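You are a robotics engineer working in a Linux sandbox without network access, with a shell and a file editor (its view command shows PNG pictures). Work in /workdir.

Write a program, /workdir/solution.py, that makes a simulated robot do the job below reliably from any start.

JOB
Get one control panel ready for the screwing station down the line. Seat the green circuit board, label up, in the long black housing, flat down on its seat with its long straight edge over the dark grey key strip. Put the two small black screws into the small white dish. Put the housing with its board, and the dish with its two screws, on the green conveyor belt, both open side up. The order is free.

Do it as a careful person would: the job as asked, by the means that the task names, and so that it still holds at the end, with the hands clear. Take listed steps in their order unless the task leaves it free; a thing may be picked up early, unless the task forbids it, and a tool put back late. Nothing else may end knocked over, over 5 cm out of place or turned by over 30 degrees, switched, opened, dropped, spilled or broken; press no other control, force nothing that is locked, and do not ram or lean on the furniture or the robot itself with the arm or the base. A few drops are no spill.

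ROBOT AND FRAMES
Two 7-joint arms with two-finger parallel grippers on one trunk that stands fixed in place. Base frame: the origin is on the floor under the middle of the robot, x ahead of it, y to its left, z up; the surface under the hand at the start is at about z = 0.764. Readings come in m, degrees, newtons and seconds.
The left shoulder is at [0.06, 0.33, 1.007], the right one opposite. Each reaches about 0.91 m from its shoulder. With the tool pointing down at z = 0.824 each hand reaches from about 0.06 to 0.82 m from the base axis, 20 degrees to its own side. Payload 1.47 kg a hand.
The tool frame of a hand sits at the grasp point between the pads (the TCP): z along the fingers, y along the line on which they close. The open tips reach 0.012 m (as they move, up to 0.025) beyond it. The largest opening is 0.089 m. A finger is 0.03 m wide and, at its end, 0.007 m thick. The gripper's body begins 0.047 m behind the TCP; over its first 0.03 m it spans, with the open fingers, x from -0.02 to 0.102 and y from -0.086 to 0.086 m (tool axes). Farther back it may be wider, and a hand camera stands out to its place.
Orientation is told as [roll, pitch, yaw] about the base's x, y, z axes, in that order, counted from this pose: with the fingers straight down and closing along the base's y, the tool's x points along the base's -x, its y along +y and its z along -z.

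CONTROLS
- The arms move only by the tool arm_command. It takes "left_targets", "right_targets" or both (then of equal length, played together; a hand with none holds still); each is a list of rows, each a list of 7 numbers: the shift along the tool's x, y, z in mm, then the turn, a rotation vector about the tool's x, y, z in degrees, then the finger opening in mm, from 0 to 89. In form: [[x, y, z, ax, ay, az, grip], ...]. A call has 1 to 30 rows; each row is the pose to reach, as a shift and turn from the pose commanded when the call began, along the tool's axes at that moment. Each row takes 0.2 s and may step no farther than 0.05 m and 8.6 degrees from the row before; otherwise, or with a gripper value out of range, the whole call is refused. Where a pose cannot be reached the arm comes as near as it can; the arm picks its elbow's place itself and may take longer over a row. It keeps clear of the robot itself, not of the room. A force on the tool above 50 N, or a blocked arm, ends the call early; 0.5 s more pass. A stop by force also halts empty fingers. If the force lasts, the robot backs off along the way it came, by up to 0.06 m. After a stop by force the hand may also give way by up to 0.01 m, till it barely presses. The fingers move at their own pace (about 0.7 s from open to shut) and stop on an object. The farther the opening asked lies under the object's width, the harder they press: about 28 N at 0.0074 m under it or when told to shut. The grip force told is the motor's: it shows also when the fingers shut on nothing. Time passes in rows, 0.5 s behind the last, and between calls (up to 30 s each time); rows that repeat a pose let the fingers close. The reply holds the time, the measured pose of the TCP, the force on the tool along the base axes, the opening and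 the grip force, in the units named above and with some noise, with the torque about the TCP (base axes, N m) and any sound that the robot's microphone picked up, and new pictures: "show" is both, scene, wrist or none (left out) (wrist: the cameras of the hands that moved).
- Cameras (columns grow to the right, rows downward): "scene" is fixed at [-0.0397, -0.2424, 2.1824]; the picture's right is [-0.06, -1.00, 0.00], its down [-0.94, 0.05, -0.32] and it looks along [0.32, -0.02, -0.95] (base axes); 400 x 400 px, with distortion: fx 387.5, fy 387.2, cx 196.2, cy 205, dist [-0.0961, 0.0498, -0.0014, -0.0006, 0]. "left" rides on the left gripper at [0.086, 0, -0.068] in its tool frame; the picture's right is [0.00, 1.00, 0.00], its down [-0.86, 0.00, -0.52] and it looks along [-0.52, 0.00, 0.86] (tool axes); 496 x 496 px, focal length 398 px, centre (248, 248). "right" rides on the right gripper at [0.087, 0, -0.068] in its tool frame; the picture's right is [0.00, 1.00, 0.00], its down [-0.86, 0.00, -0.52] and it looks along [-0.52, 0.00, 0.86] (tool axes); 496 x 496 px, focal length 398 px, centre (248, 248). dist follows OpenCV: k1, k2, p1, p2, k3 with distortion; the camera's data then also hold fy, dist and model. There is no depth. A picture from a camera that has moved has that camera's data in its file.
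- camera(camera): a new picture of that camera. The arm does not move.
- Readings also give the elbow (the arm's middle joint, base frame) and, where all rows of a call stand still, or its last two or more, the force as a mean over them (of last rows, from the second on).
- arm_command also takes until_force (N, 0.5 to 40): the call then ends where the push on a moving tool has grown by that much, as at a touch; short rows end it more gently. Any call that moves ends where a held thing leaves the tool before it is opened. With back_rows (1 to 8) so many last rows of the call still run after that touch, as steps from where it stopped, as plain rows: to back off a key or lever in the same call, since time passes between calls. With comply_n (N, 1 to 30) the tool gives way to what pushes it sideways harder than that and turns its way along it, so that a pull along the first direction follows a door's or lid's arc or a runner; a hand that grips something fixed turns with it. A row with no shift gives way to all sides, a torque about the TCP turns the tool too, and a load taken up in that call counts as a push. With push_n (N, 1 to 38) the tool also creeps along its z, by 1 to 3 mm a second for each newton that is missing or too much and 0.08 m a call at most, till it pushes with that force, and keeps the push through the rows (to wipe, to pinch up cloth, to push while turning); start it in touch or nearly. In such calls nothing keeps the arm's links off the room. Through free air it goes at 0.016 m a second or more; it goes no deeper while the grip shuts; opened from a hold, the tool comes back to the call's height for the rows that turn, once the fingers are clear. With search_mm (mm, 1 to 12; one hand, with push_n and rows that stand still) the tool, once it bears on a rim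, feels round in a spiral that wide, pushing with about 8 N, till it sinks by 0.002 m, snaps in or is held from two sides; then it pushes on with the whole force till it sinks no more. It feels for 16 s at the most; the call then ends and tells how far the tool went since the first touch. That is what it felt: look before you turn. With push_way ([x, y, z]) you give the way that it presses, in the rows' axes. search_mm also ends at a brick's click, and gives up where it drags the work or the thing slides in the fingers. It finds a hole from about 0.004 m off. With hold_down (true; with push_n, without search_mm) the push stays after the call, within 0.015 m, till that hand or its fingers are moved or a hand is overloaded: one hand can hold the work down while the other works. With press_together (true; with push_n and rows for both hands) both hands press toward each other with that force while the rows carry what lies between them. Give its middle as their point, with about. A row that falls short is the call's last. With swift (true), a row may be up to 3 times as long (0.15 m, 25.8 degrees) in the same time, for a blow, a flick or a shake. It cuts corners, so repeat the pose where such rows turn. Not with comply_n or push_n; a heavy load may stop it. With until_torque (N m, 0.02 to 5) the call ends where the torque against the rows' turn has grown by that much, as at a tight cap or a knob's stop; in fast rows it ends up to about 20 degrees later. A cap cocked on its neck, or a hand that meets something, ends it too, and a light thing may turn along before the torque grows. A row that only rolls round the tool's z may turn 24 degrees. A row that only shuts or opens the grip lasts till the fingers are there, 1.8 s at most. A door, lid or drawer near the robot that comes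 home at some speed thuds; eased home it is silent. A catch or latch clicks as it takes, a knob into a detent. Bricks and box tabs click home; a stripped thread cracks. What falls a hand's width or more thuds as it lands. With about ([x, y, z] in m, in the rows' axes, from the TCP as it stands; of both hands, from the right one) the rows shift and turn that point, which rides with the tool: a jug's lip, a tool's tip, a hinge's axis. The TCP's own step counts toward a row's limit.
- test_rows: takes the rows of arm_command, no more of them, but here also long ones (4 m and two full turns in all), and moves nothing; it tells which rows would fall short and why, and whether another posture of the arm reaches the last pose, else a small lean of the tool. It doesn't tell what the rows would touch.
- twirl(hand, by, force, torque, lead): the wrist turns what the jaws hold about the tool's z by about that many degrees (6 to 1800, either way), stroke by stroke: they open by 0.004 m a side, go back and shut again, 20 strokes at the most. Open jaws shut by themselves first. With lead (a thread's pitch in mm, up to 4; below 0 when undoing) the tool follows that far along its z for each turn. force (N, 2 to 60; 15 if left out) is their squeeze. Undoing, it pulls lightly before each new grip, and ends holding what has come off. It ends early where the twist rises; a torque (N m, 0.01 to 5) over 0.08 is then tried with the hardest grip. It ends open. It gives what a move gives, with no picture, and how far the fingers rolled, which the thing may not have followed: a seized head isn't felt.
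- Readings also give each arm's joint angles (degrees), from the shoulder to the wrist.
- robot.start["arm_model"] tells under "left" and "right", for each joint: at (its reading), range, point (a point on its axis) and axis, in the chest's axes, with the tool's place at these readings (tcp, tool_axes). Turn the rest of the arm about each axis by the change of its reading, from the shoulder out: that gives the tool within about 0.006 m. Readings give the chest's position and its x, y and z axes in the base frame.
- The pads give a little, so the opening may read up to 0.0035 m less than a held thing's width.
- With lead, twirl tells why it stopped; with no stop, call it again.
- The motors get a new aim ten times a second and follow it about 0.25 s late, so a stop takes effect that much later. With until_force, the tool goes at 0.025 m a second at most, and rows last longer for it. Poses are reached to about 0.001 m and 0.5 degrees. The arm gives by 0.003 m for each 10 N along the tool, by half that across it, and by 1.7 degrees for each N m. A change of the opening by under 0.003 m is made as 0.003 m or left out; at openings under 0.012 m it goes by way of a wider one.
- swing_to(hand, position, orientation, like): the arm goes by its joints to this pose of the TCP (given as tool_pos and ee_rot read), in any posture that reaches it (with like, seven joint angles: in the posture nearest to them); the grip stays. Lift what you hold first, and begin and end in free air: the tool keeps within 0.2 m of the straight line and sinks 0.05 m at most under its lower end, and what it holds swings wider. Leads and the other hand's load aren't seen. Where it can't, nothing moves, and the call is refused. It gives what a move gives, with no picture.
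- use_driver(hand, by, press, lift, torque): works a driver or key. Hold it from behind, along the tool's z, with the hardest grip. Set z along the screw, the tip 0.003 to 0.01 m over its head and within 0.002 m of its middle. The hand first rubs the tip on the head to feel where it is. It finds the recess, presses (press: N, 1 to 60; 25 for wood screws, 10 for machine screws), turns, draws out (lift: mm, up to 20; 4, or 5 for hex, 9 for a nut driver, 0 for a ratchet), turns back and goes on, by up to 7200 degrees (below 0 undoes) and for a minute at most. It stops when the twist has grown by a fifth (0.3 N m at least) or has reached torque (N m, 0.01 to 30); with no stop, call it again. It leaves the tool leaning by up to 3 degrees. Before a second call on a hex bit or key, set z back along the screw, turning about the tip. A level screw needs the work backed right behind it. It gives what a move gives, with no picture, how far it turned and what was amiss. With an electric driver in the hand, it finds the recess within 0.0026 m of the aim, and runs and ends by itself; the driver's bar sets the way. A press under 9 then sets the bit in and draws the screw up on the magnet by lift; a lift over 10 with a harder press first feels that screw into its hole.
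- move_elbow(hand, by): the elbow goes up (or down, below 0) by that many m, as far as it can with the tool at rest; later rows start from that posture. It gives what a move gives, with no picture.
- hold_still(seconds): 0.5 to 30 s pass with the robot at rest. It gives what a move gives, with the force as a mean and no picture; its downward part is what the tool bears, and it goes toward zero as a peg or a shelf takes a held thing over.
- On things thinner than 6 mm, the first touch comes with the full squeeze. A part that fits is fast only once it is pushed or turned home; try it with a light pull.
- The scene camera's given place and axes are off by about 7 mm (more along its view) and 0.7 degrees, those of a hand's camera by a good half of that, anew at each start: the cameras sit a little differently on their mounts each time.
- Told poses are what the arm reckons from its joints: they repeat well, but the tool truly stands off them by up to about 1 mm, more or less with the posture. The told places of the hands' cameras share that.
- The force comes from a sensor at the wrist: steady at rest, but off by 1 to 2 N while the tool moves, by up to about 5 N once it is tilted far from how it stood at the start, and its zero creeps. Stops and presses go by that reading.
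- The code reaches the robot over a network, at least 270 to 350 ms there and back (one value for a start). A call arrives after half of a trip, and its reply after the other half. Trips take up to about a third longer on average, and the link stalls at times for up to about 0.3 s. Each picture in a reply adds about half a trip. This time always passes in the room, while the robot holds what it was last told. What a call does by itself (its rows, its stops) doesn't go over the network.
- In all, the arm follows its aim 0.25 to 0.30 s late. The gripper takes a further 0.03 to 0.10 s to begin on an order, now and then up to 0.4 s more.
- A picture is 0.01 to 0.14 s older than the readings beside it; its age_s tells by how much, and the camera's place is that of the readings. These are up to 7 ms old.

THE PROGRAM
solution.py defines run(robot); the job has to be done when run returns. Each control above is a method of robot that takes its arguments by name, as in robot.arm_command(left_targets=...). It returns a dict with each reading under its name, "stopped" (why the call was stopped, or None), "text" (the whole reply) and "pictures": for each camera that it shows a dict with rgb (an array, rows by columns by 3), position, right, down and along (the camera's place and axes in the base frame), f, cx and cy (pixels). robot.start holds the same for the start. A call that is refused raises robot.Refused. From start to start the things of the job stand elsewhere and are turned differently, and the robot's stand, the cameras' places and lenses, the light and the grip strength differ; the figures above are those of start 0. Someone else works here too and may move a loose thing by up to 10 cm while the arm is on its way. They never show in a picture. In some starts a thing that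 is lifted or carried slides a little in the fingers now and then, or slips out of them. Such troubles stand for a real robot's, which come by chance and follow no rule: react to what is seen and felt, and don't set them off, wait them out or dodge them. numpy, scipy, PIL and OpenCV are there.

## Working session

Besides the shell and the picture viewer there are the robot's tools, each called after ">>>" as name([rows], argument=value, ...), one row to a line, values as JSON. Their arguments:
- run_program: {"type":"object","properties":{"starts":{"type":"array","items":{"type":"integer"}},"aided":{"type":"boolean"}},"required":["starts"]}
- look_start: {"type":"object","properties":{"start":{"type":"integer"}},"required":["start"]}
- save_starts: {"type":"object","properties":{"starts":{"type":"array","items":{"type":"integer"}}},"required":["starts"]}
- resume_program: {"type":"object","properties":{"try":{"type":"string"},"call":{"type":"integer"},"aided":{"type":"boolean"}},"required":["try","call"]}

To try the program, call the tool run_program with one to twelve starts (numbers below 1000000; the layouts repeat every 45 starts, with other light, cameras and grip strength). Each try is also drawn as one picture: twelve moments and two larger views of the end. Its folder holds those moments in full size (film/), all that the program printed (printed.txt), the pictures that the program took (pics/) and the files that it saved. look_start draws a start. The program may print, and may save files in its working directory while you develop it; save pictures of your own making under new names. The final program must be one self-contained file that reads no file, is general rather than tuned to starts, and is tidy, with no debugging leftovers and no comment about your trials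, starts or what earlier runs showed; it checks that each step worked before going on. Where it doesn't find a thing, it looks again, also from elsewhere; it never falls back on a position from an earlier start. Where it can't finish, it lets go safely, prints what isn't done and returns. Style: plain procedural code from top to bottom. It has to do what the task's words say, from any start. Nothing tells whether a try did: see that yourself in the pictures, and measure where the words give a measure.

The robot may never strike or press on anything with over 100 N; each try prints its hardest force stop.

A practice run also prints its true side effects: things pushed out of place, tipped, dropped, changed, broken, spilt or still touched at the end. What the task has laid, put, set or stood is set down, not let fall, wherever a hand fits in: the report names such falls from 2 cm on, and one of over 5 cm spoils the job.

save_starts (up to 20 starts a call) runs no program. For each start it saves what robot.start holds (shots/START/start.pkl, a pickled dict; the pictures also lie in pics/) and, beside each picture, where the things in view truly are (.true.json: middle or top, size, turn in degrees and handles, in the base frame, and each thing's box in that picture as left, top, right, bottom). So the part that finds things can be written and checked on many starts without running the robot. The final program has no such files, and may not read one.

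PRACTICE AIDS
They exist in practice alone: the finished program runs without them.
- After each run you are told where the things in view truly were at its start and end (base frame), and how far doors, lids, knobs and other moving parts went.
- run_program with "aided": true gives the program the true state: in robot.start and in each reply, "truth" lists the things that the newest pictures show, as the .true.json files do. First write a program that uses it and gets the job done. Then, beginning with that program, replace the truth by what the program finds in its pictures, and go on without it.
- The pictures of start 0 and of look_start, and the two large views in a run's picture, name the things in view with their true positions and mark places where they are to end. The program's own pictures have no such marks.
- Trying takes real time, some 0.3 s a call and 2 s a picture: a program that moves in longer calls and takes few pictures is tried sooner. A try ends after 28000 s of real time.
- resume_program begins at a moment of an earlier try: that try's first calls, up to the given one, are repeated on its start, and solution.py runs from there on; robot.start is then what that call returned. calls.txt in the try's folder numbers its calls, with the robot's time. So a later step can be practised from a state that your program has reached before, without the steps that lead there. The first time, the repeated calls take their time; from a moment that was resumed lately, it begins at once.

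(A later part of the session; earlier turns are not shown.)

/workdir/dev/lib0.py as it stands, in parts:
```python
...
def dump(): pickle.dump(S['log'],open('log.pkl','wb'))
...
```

View /workdir/view/a.png

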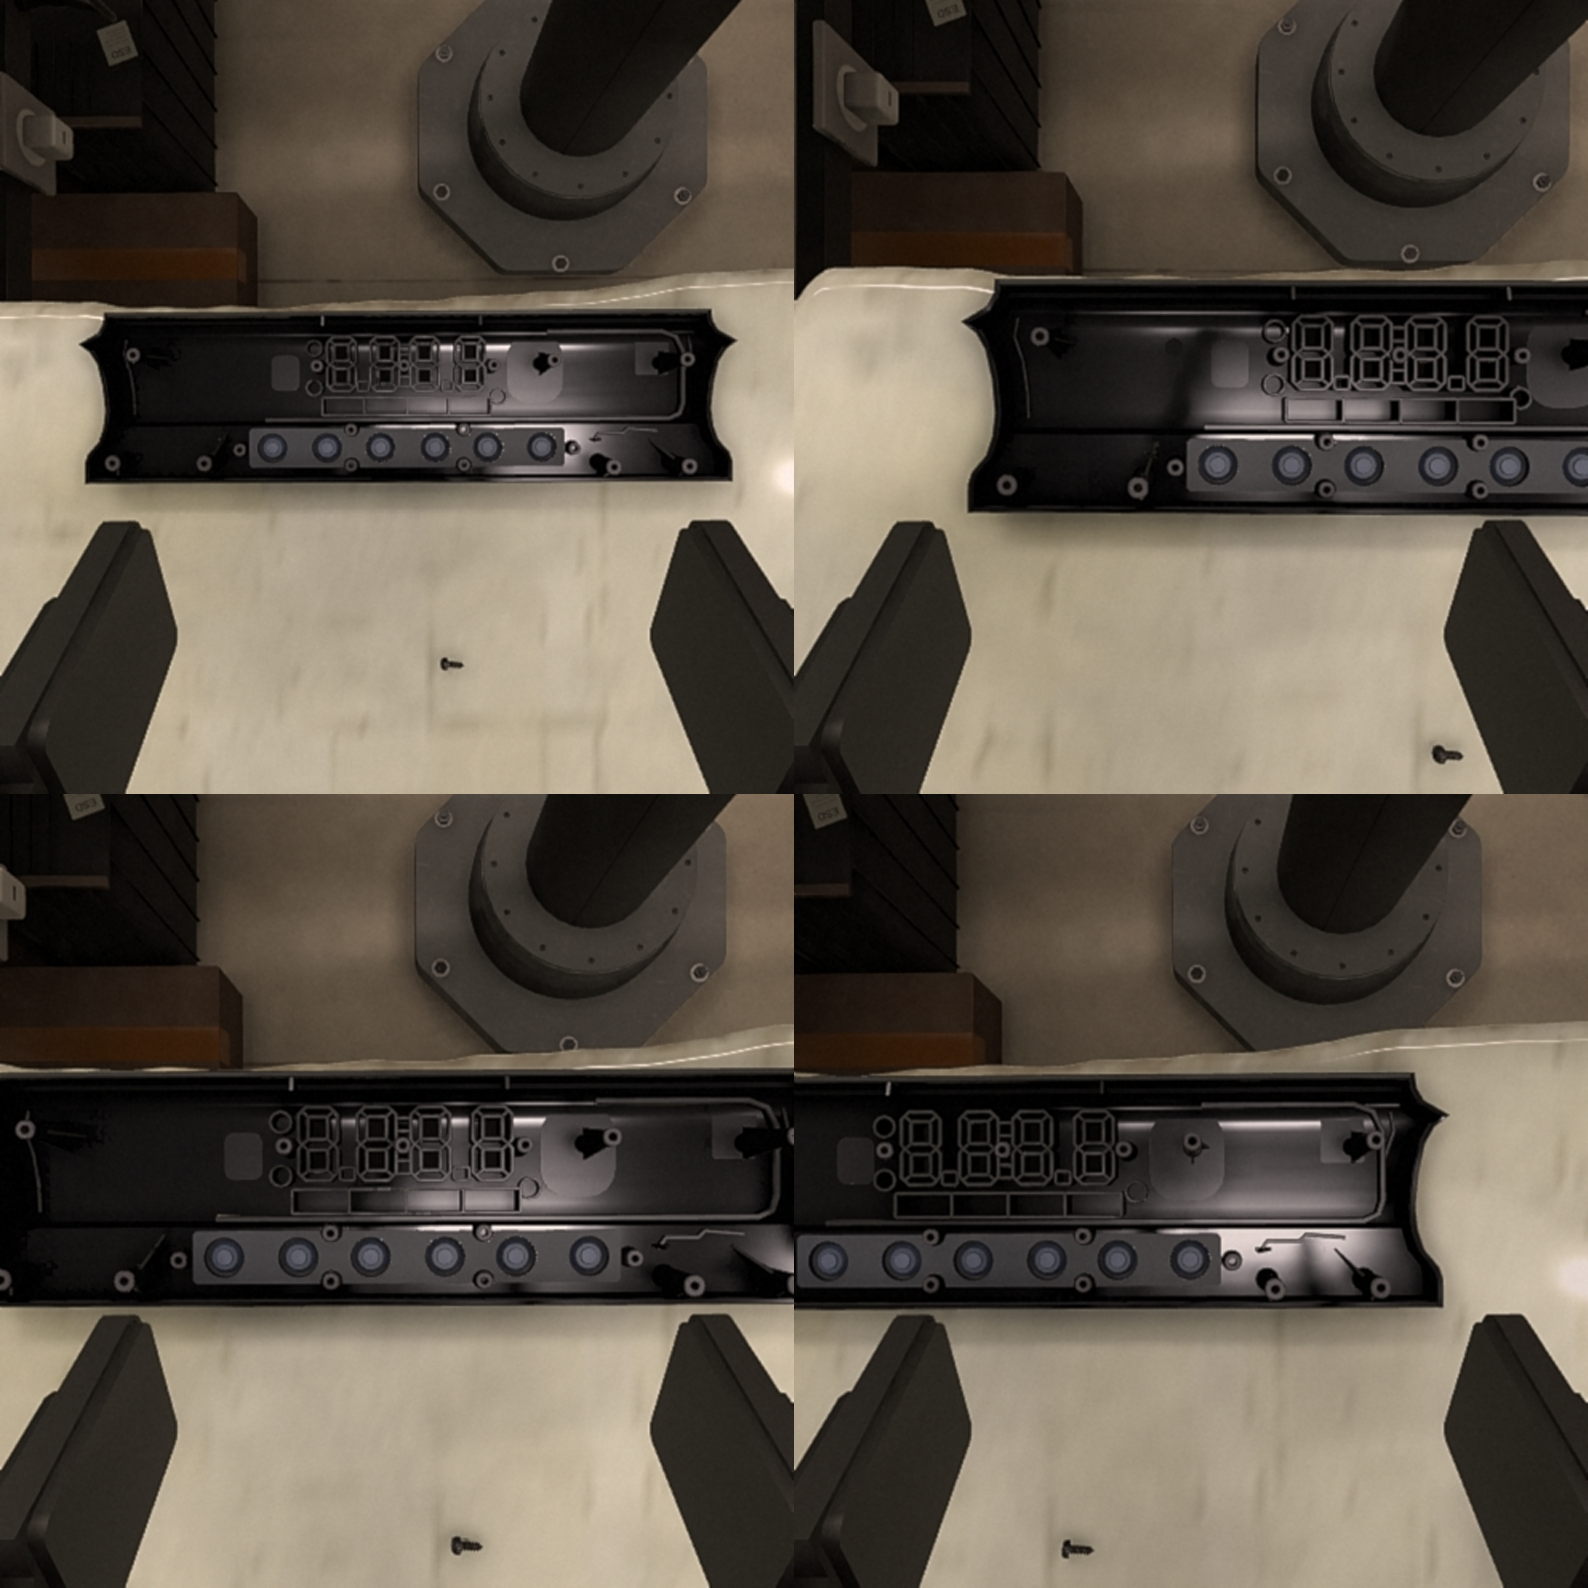

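View /workdir/view/b.png

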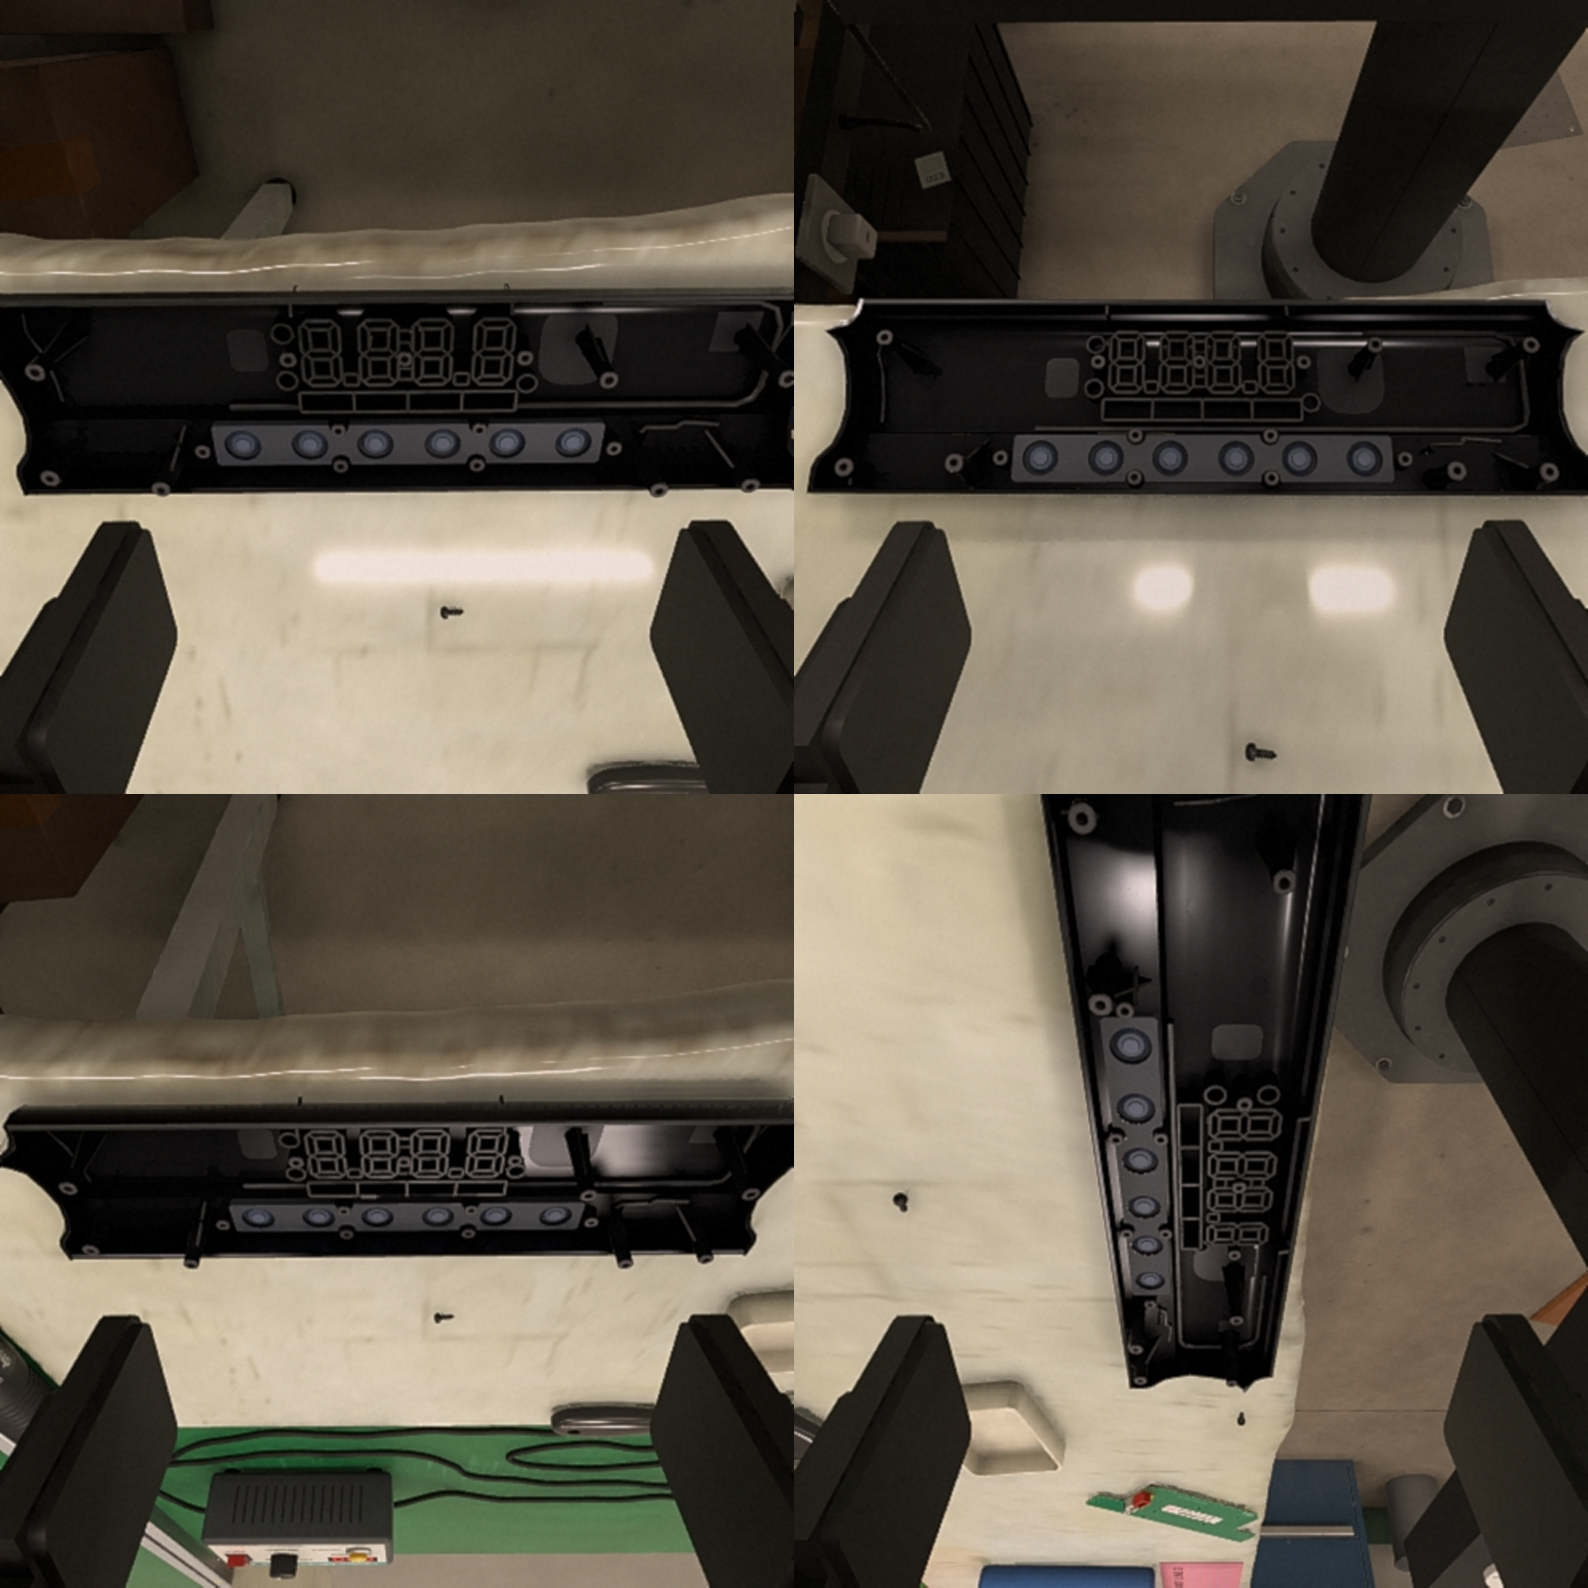

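View /workdir/view/c.png

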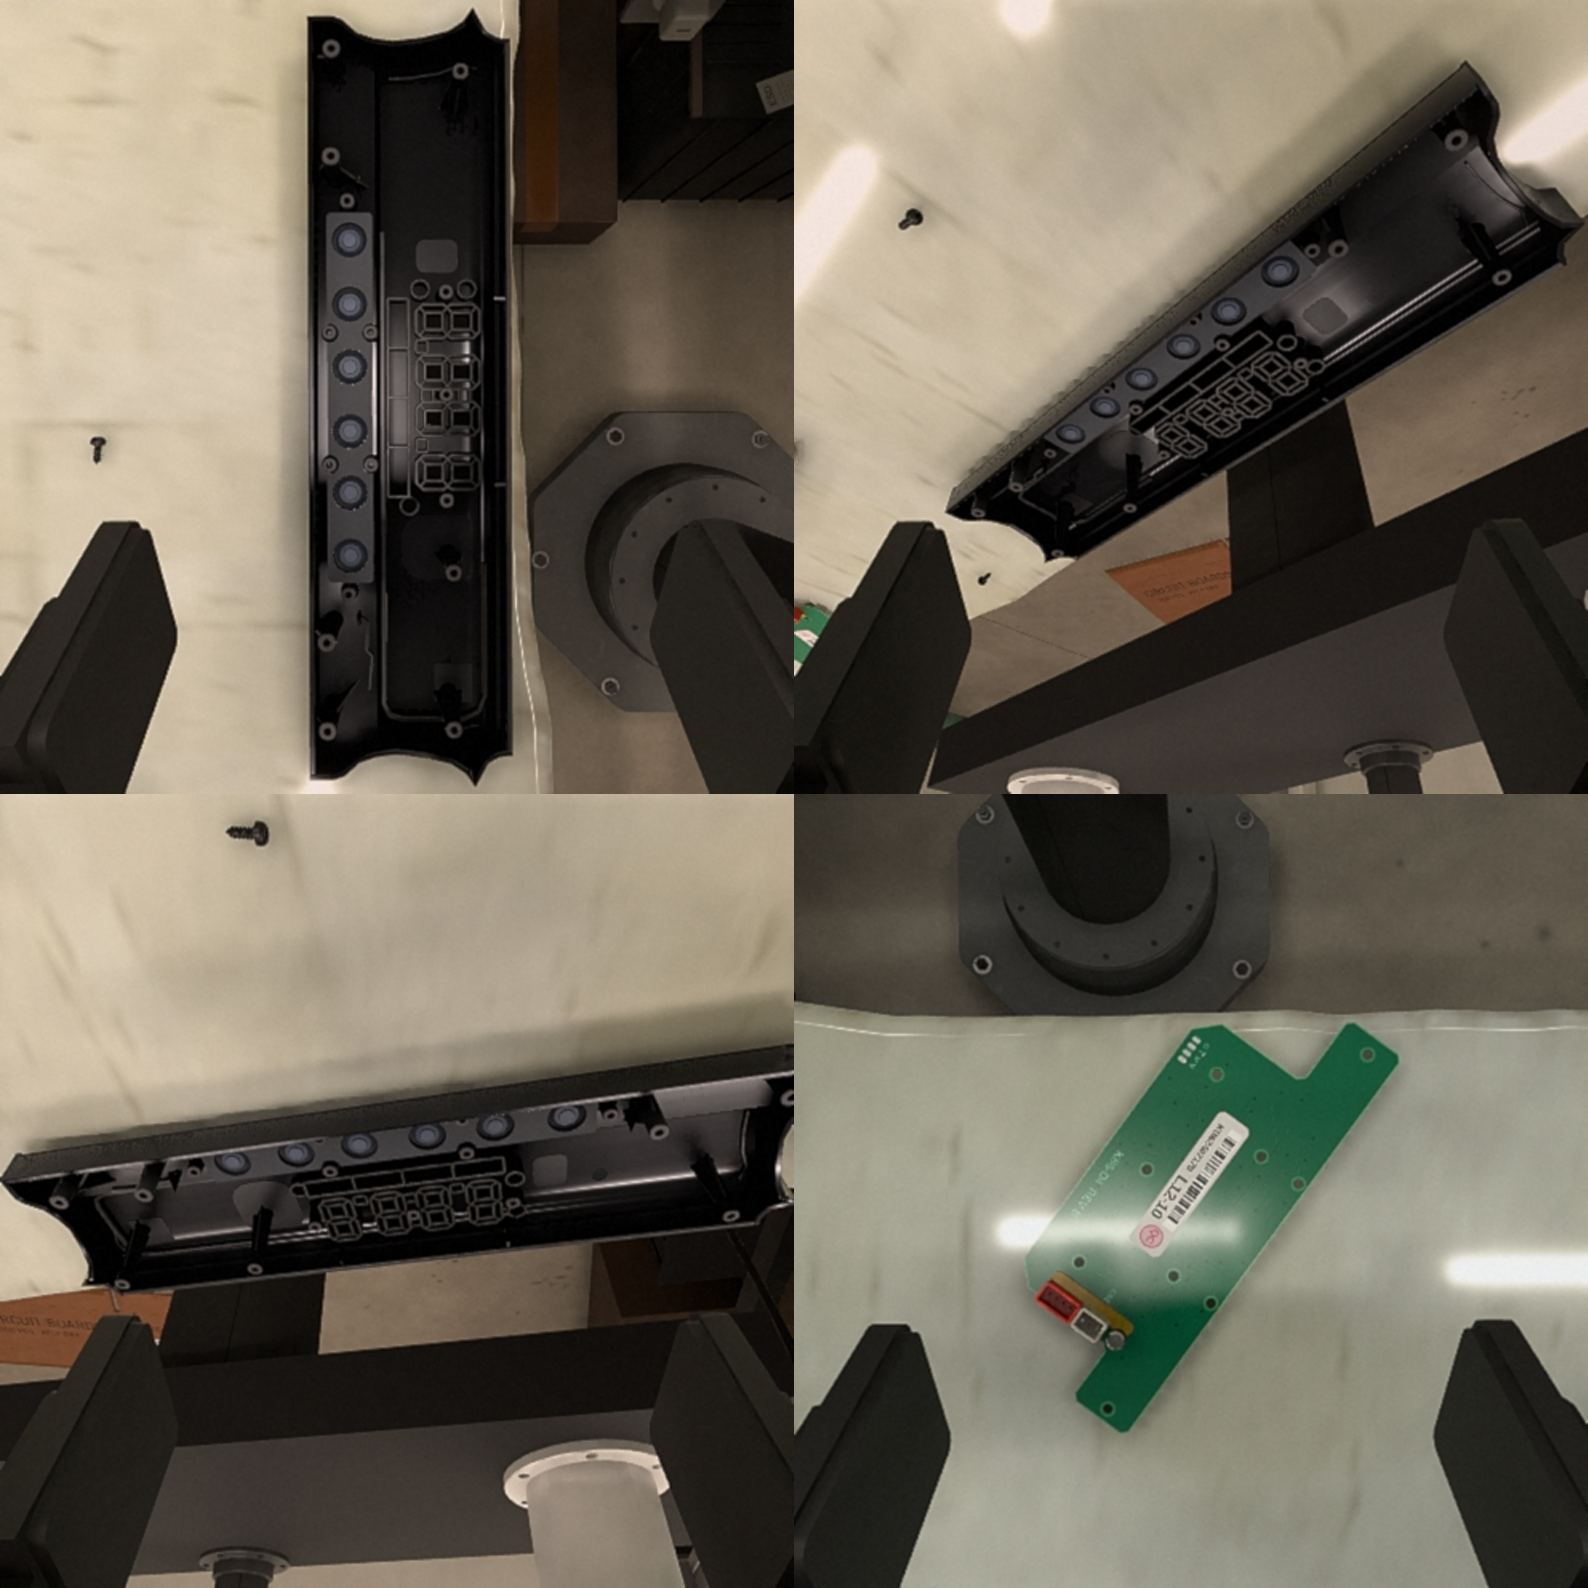

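View /workdir/view/d.png

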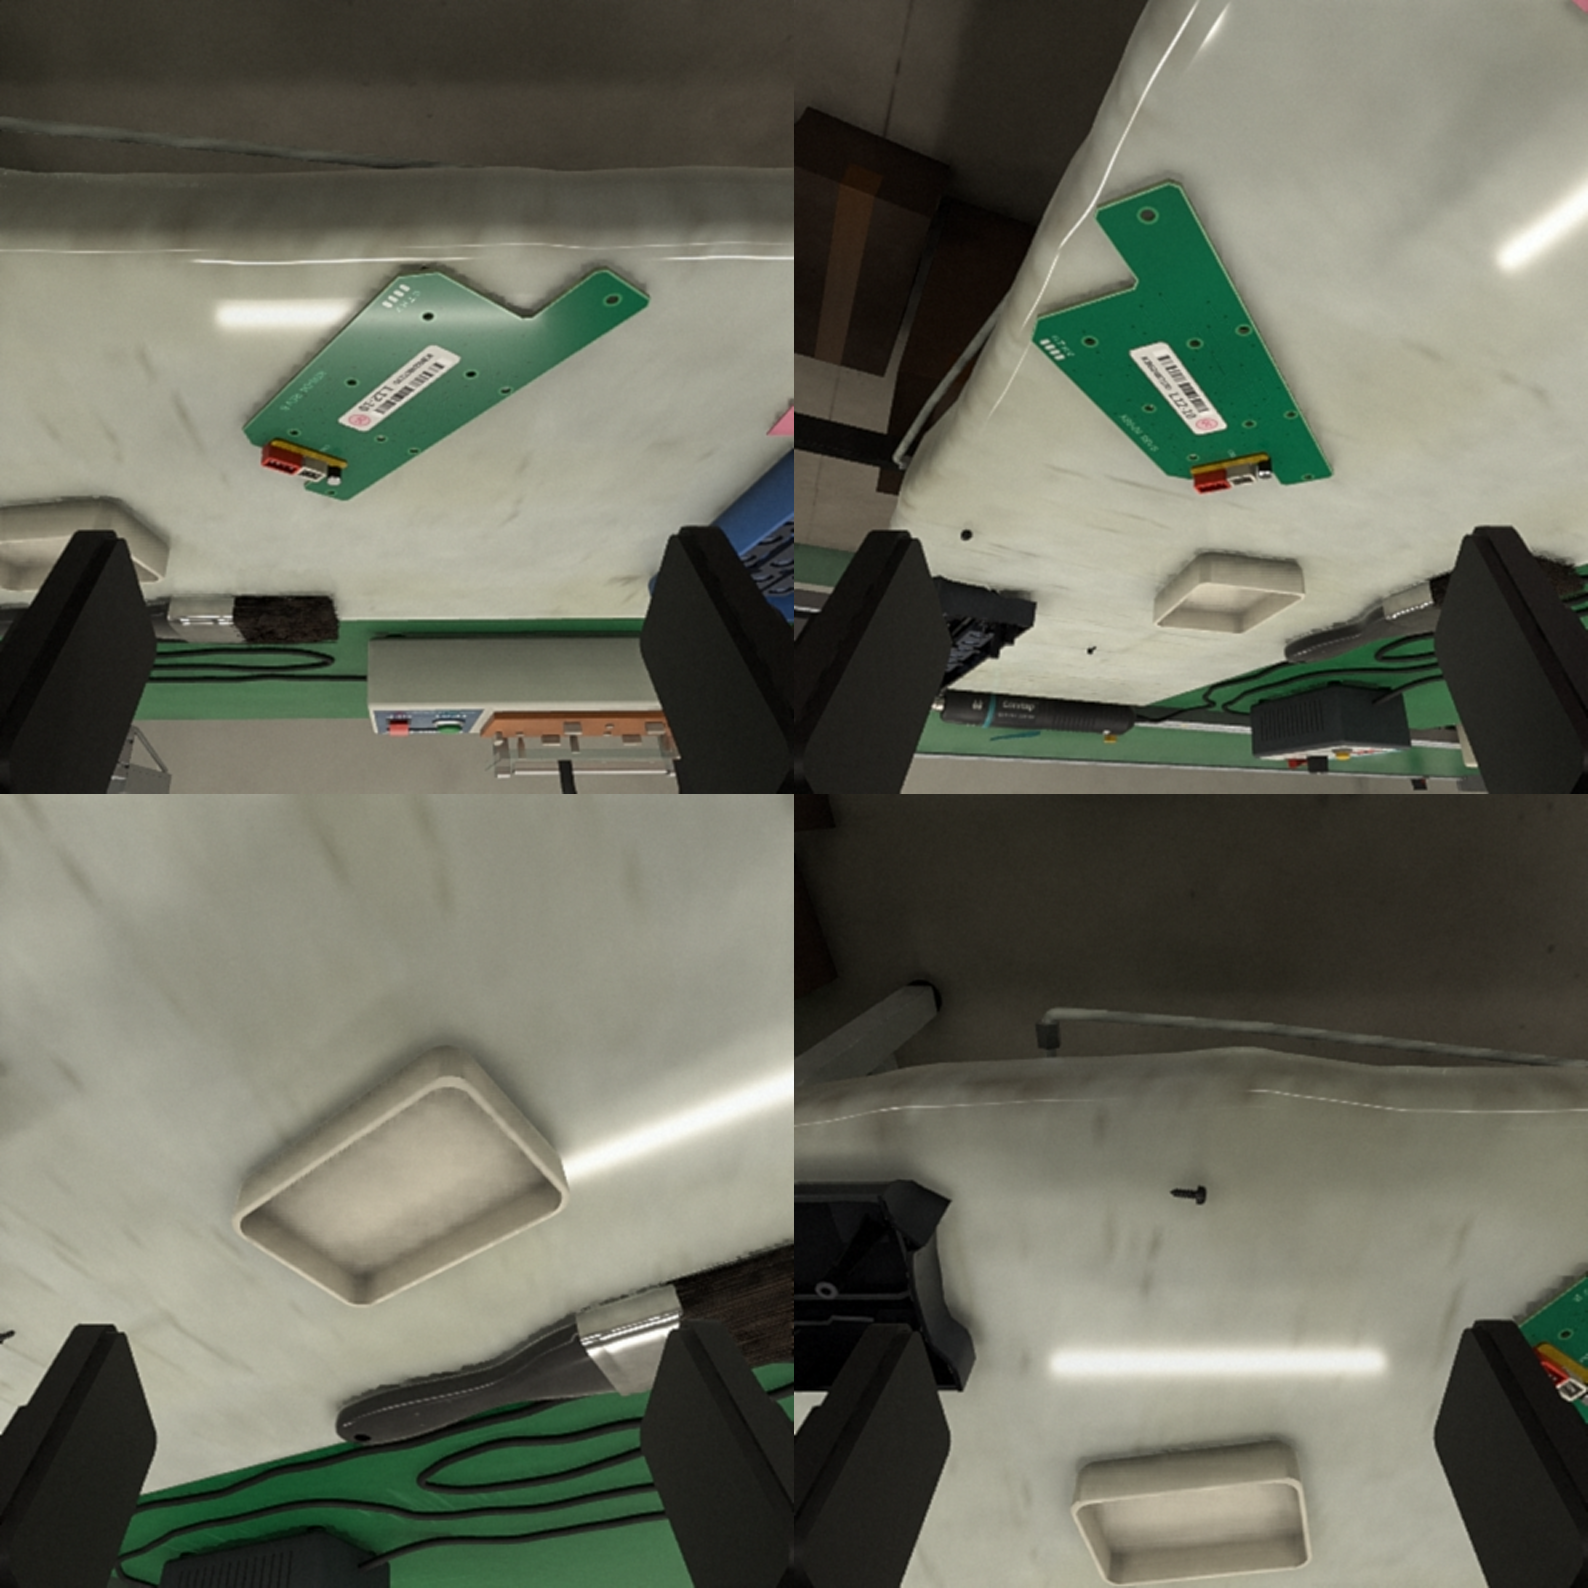

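```bash
cd /workdir; cat > dev/geo.py <<'E'
import numpy as np, cv2, pickle
from scipy.spatial.transform import Rotation as Rot
from scipy.optimize import least_squares
def cam(pic,corr=np.zeros(6)):
    A=np.stack([pic['right'],pic['down'],pic['along']],1)
    u,_,v=np.linalg.svd(A); A=u@v
    return np.array(pic['position'])+A@corr[:3], A@Rot.from_rotvec(corr[3:]).as_matrix()
def proj(pic,P,corr=np.zeros(6)):
    c,A=cam(pic,corr); q=(np.asarray(P)-c)@A
    return q[...,:2]/q[...,2:]*pic['f']+[pic['cx']-.5,pic['cy']-.5]
def unproj(pic,uv,z,corr=np.zeros(6)):
    c,A=cam(pic,corr); uv=np.asarray(uv,float)
    d=np.concatenate([(uv-[pic['cx']-.5,pic['cy']-.5])/pic['f'],np.ones(uv.shape[:-1]+(1,))],-1)@A.T
    return c+d*((z-c[2])/d[...,2])[...,None]
def ortho(pic,img,ctr,half,res,corr=np.zeros(6),yaw=0):
    hx,hy=half if hasattr(half,'__len__') else (half,half)
    a=np.arange(-round(hx/res),round(hx/res)+1)*res; b=np.arange(-round(hy/res),round(hy/res)+1)*res
    X,Y=np.meshgrid(a,b,indexing='ij'); c,s=np.cos(np.radians(yaw)),np.sin(np.radians(yaw))
    P=np.stack([ctr[0]+c*X-s*Y,ctr[1]+s*X+c*Y,np.full_like(X,ctr[2])],-1)
    uv=proj(pic,P,corr).astype(np.float32)
    return cv2.remap(img,uv[...,0],uv[...,1],cv2.INTER_CUBIC)
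def ringt(ri,ro,rt,res):
    n=round(rt/res); a=np.arange(-n,n+1)*res; r=np.hypot(*np.meshgrid(a,a))
    t=((r>ri)&(r<ro)).astype(np.float32); return cv2.GaussianBlur(t,(0,0),0.0003/res)
def findring(pic,P,T,search,res,corr):
    g=cv2.cvtColor(pic['rgb'],cv2.COLOR_RGB2GRAY).astype(np.float32)
    n=T.shape[0]//2
    o=ortho(pic,g,P,search+n*res,res,corr)
    m=cv2.matchTemplate(o,T,cv2.TM_CCOEFF_NORMED); i,j=np.unravel_index(m.argmax(),m.shape); k=m.shape[0]//2
    Q=np.array(P)+[(i-k)*res,(j-k)*res,0]
    return proj(pic,Q,corr),m.max()
E
cat > dev/tri1.py <<'E'
import sys; sys.path.insert(0,'dev')
from geo import *
L=pickle.load(open('runs/004_start0/log.pkl','rb'))
pics=[l[2] for l in L if l[1]=='right']
low=[(240,450),(572,448),(351,429),(464,429),(351,465),(464,465),(317,366),(404,366),(492,366)]
tall=[(133,355),(112,463),(204,464),(553,359),(688,358),(613,467),(690,466)]
btn=[(272,448),(326,448),(380,448),(435,448),(488,448),(542,448)]
P=np.concatenate([unproj(pics[0],np.array(low)/1.6,0.772),unproj(pics[0],np.array(tall)/1.6,0.787),unproj(pics[0],np.array(btn)/1.6,0.77)])
res=0.0001
Ts=[ringt(.001,.0022,.003,res)]*9+[ringt(.0012,.0026,.0034,res)]*7+[ringt(-1,.0036,.0052,res)]*6
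corr=np.zeros(6)
for it,search in enumerate([.006,.005,.003,.002,.0015]):
    obs=[]
    for i,p in enumerate(pics):
        for k in range(len(P)):
            uv=proj(p,P[k],corr)
            if uv.min()<8 or uv.max()>488: continue
            uv,s=findring(p,P[k],Ts[k],search,res,corr)
            if s>0.6: obs.append((i,k,uv))
    def f(x):
        c=x[:6]; Q=x[6:].reshape(-1,3)
        return np.concatenate([proj(pics[i],Q[k],c)-uv for i,k,uv in obs]+[c[:3]/0.02,c[3:]/0.02])
    r=least_squares(f,np.r_[corr,P.ravel()],loss='cauchy',f_scale=1.0 if it>1 else 3,x_scale=0.001)
    corr=r.x[:6]; P=r.x[6:].reshape(-1,3)
    e=np.hypot(*f(r.x)[:-6].reshape(-1,2).T)
    print(len(obs),np.median(e),(e>1.5).sum(),corr[:3]*1000,np.degrees(corr[3:]))
print(((P-[0.419,-0.249,0.76])*1000).round(2))
for i in range(len(pics)):
    E=f(r.x)[:-6].reshape(-1,2)[[o[0]==i for o in obs]]; print(i,len(E),np.median(E,0).round(2),np.median(np.abs(E-np.median(E,0))).round(2))
pickle.dump((corr,P),open('dev/tri1.pkl','wb'))
E
python3 dev/tri1.py
```

```text
180 0.4039170101625202 9 [-2.44783626 -0.71993841 -0.78558365] [-0.2058619  -0.25815371  0.10851152]
190 0.3821182895774812 3 [-2.49030229 -0.72380218 -0.9170314 ] [-0.20008794 -0.27188777  0.0917582 ]
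190 0.3640007931605833 3 [-2.48276775 -0.65022679 -0.863276  ] [-0.17545822 -0.27361201  0.07736852]
190 0.3528521381101566 3 [-2.48868616 -0.65611304 -0.85753807] [-0.17832437 -0.27228646  0.07343271]
190 0.37032887874639686 3 [-2.50215411 -0.69438945 -0.84379214] [-0.18538696 -0.26803644  0.07955913]
[[  21.67  -70.28   14.52]
 [  21.69   67.77   14.59]
 [  13.61  -24.2    14.66]
 [  13.61   22.23   14.8 ]
 [  28.3   -24.35   14.23]
 [  28.41   22.3    14.22]
 [ -12.81  -38.26   14.63]
 [ -12.79   -2.31   14.83]
 [ -12.76   34.69   14.77]
 [ -16.87 -108.15   28.57]
 [  26.08 -119.14   22.64]
 [  25.7   -80.19   29.76]
 [ -13.82   55.58   30.58]
 [ -13.82  106.71   30.41]
 [  27.73   78.59   29.93]
 [  27.72  108.53   27.96]
 [  21.13  -57.2    11.11]
 [  21.19  -34.45   11.05]
 [  21.18  -12.3    11.12]
 [  21.19   10.5    11.12]
 [  21.14   32.21   11.32]
 [  21.17   54.56   11.25]]
0 17 [-0.03 -0.3 ] 0.11
1 14 [-0.03 -0.05] 0.1
2 17 [-0.19 -0.19] 0.04
3 17 [-0.06  0.03] 0.07
4 16 [0.19 0.18] 0.15
5 21 [-0.34 -0.16] 0.14
6 15 [0.43 0.59] 0.09
7 18 [0.17 0.14] 0.11
8 20 [-0.23  0.73] 0.09
9 19 [ 0.27 -0.45] 0.14
10 16 [ 0.02 -0.25] 0.15
```

```bash
cd /workdir; cat > dev/tri2.py <<'E'
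import sys; sys.path.insert(0,'dev')
from geo import *
L=pickle.load(open('runs/004_start0/log.pkl','rb'))
pics=[l[2] for l in L if l[1]=='left'][:5]
holes=np.array([(1368,1054),(1107,1409),(1261,1157),(1298,1184),(1173,1276),(1210,1303),(1216,1074),(1146,1169),(1079,1262)])-794
P=unproj(pics[0],holes/1.6,0.7616)
res=0.0001
Ts=[ringt(.0015,.0024,.0032,res)]*9
corr=np.zeros(6)
for it,search in enumerate([.006,.005,.003,.002,.0015]):
    obs=[]
    for i,p in enumerate(pics):
        for k in range(len(P)):
            uv=proj(p,P[k],corr)
            if uv.min()<8 or uv.max()>488: continue
            uv,s=findring(p,P[k],Ts[k],search,res,corr)
            if s>0.4: obs.append((i,k,uv))
    def f(x):
        c=x[:6]; Q=np.c_[x[7:].reshape(-1,2),np.full(9,x[6])]
        return np.concatenate([proj(pics[i],Q[k],c)-uv for i,k,uv in obs]+[c[:3]/0.01,c[3:]/0.02])
    r=least_squares(f,np.r_[corr,P[0,2],P[:,:2].ravel()],loss='cauchy',f_scale=1.0 if it>1 else 3,x_scale=0.001)
    corr=r.x[:6]; P=np.c_[r.x[7:].reshape(-1,2),np.full(9,r.x[6])]
    e=np.hypot(*f(r.x)[:-6].reshape(-1,2).T)
    print(len(obs),np.median(e),(e>1.5).sum(),corr[:3]*1000,np.degrees(corr[3:]))
Q=P-[0.426,0.106,0.76]
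d=P[0]-P[1]; yaw=np.degrees(np.arctan2(d[1],d[0]))-90; print(yaw)
Q=Q@Rot.from_euler('z',yaw,degrees=True).as_matrix()
print((Q*1000).round(2))
ims=[]
for p in pics[:4]:
    ims.append(ortho(p,p['rgb'][...,::-1].copy(),[0.426,0.106,P[0,2]],(0.036,0.08),0.0002,corr,yaw))
cv2.imwrite('view/a.png',cv2.resize(np.vstack([np.hstack(ims[:2]),np.hstack(ims[2:])]),None,fx=1,fy=1))
pickle.dump((corr,P,yaw),open('dev/tri2.pkl','wb'))
E
python3 dev/tri2.py
```

```text
28 0.21688863258587587 1 [ 0.35451021 -0.87421819  0.71632962] [-0.34098585 -0.08487588  0.21138584]
29 0.16858409031083005 0 [ 0.01725565 -0.29764418  1.21285197] [-0.16975745  0.02751044  0.31402925]
29 0.1923831297124722 0 [ 0.05538059 -0.22959269  0.75353085] [-0.16067061  0.02408639  0.36250681]
29 0.18199011844878843 0 [ 0.09587996 -0.20174236  1.25925709] [-0.14461963  0.00512523  0.35725692]
29 0.2018300494462997 0 [ 0.02227295 -0.3580677   0.90333578] [-0.1901055   0.02546697  0.3713845 ]
53.26848159091949
[[ 19.12  68.     4.14]
 [ 19.12 -70.08   4.14]
 [ 11.12  22.39   4.14]
 [ 25.65  22.35   4.14]
 [ 11.07 -24.29   4.14]
 [ 22.43 -16.4    4.14]
 [-15.5   34.92   4.14]
 [-15.49  -2.2    4.14]
 [-15.46 -38.29   4.14]]
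```

View /workdir/view/a.png

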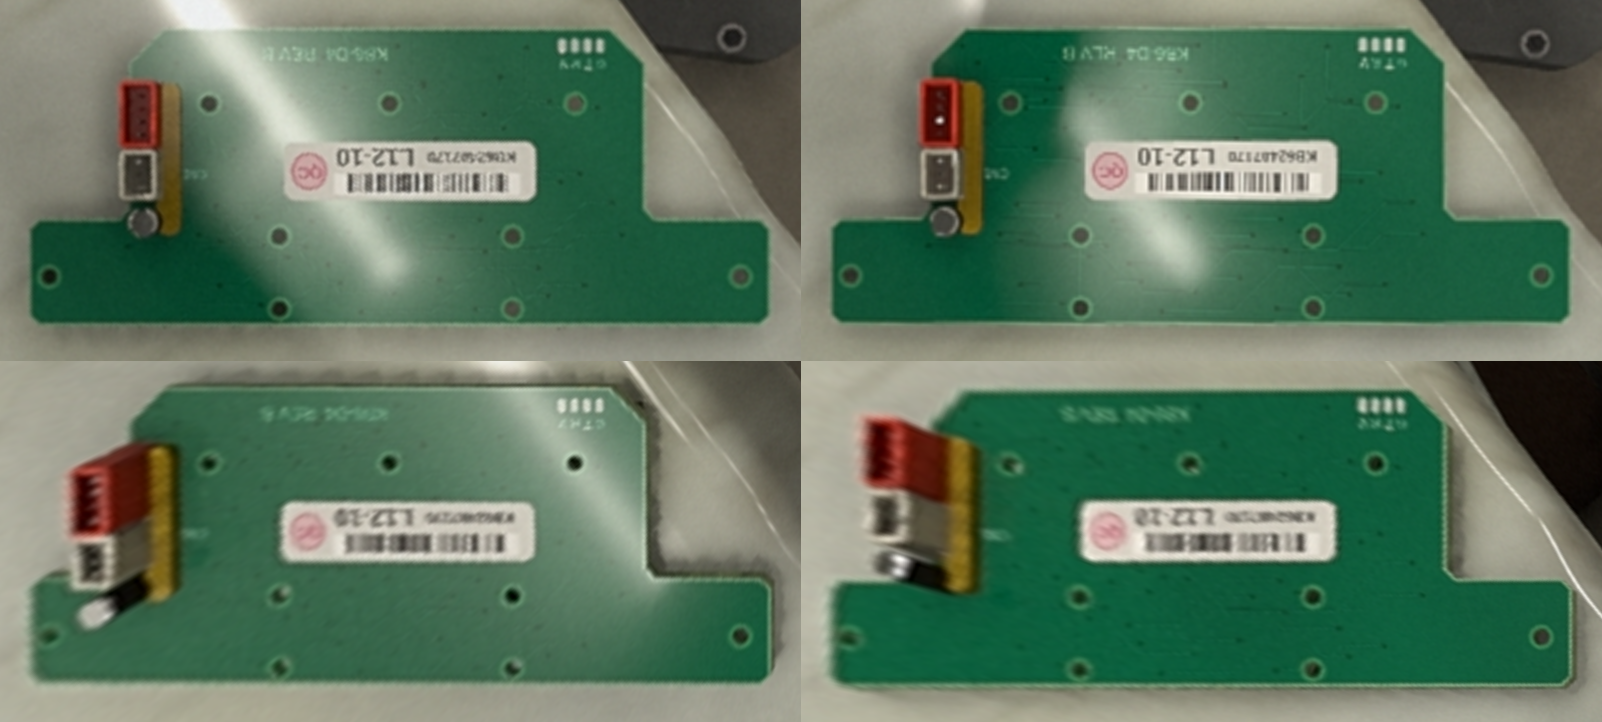

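```bash
cd /workdir; cat > dev/tri3.py <<'E'
import sys; sys.path.insert(0,'dev')
from geo import *
L=pickle.load(open('runs/004_start0/log.pkl','rb'))
pics=[l[2] for l in L if l[1]=='left']
corr,P,yaw=pickle.load(open('dev/tri2.pkl','rb'))
R=Rot.from_euler('z',yaw,degrees=True).as_matrix()
rows=[]
for dz in (0.0065,0.008,0.0095):
    ims=[]
    for p in pics[:5]:
        c=np.array([0.426,0.106,P[0,2]+dz])+R@[-0.0007-0.005,0.0001-0.05,0]
        o=ortho(p,p['rgb'][...,::-1].copy(),c,(0.02,0.014),0.0001,corr,yaw)
        o[::50,::4]=255;o[::4,40::50]=255
        ims.append(o)
    rows.append(np.hstack(ims))
cv2.imwrite('view/a.png',np.vstack(rows))
pics=[l[2] for l in L if l[1]=='right']
corr,P=pickle.load(open('dev/tri1.pkl','rb'))
rows=[]
for i,z in ((0,0.7746),(8,0.7746),(0,0.785),(8,0.785)):
    p=pics[i]
    img=(255*(p['rgb'][...,::-1]/255.)**0.55).astype(np.uint8)
    o=ortho(p,img,[0.419,-0.249,z],(0.04,0.14),0.0002,corr)
    o[::50,::6]=(0,255,255);o[::6,::50]=(0,255,255)
    rows.append(o)
cv2.imwrite('view/b.png',np.vstack(rows))
E
python3 dev/tri3.py
```

```text
(no output)
```

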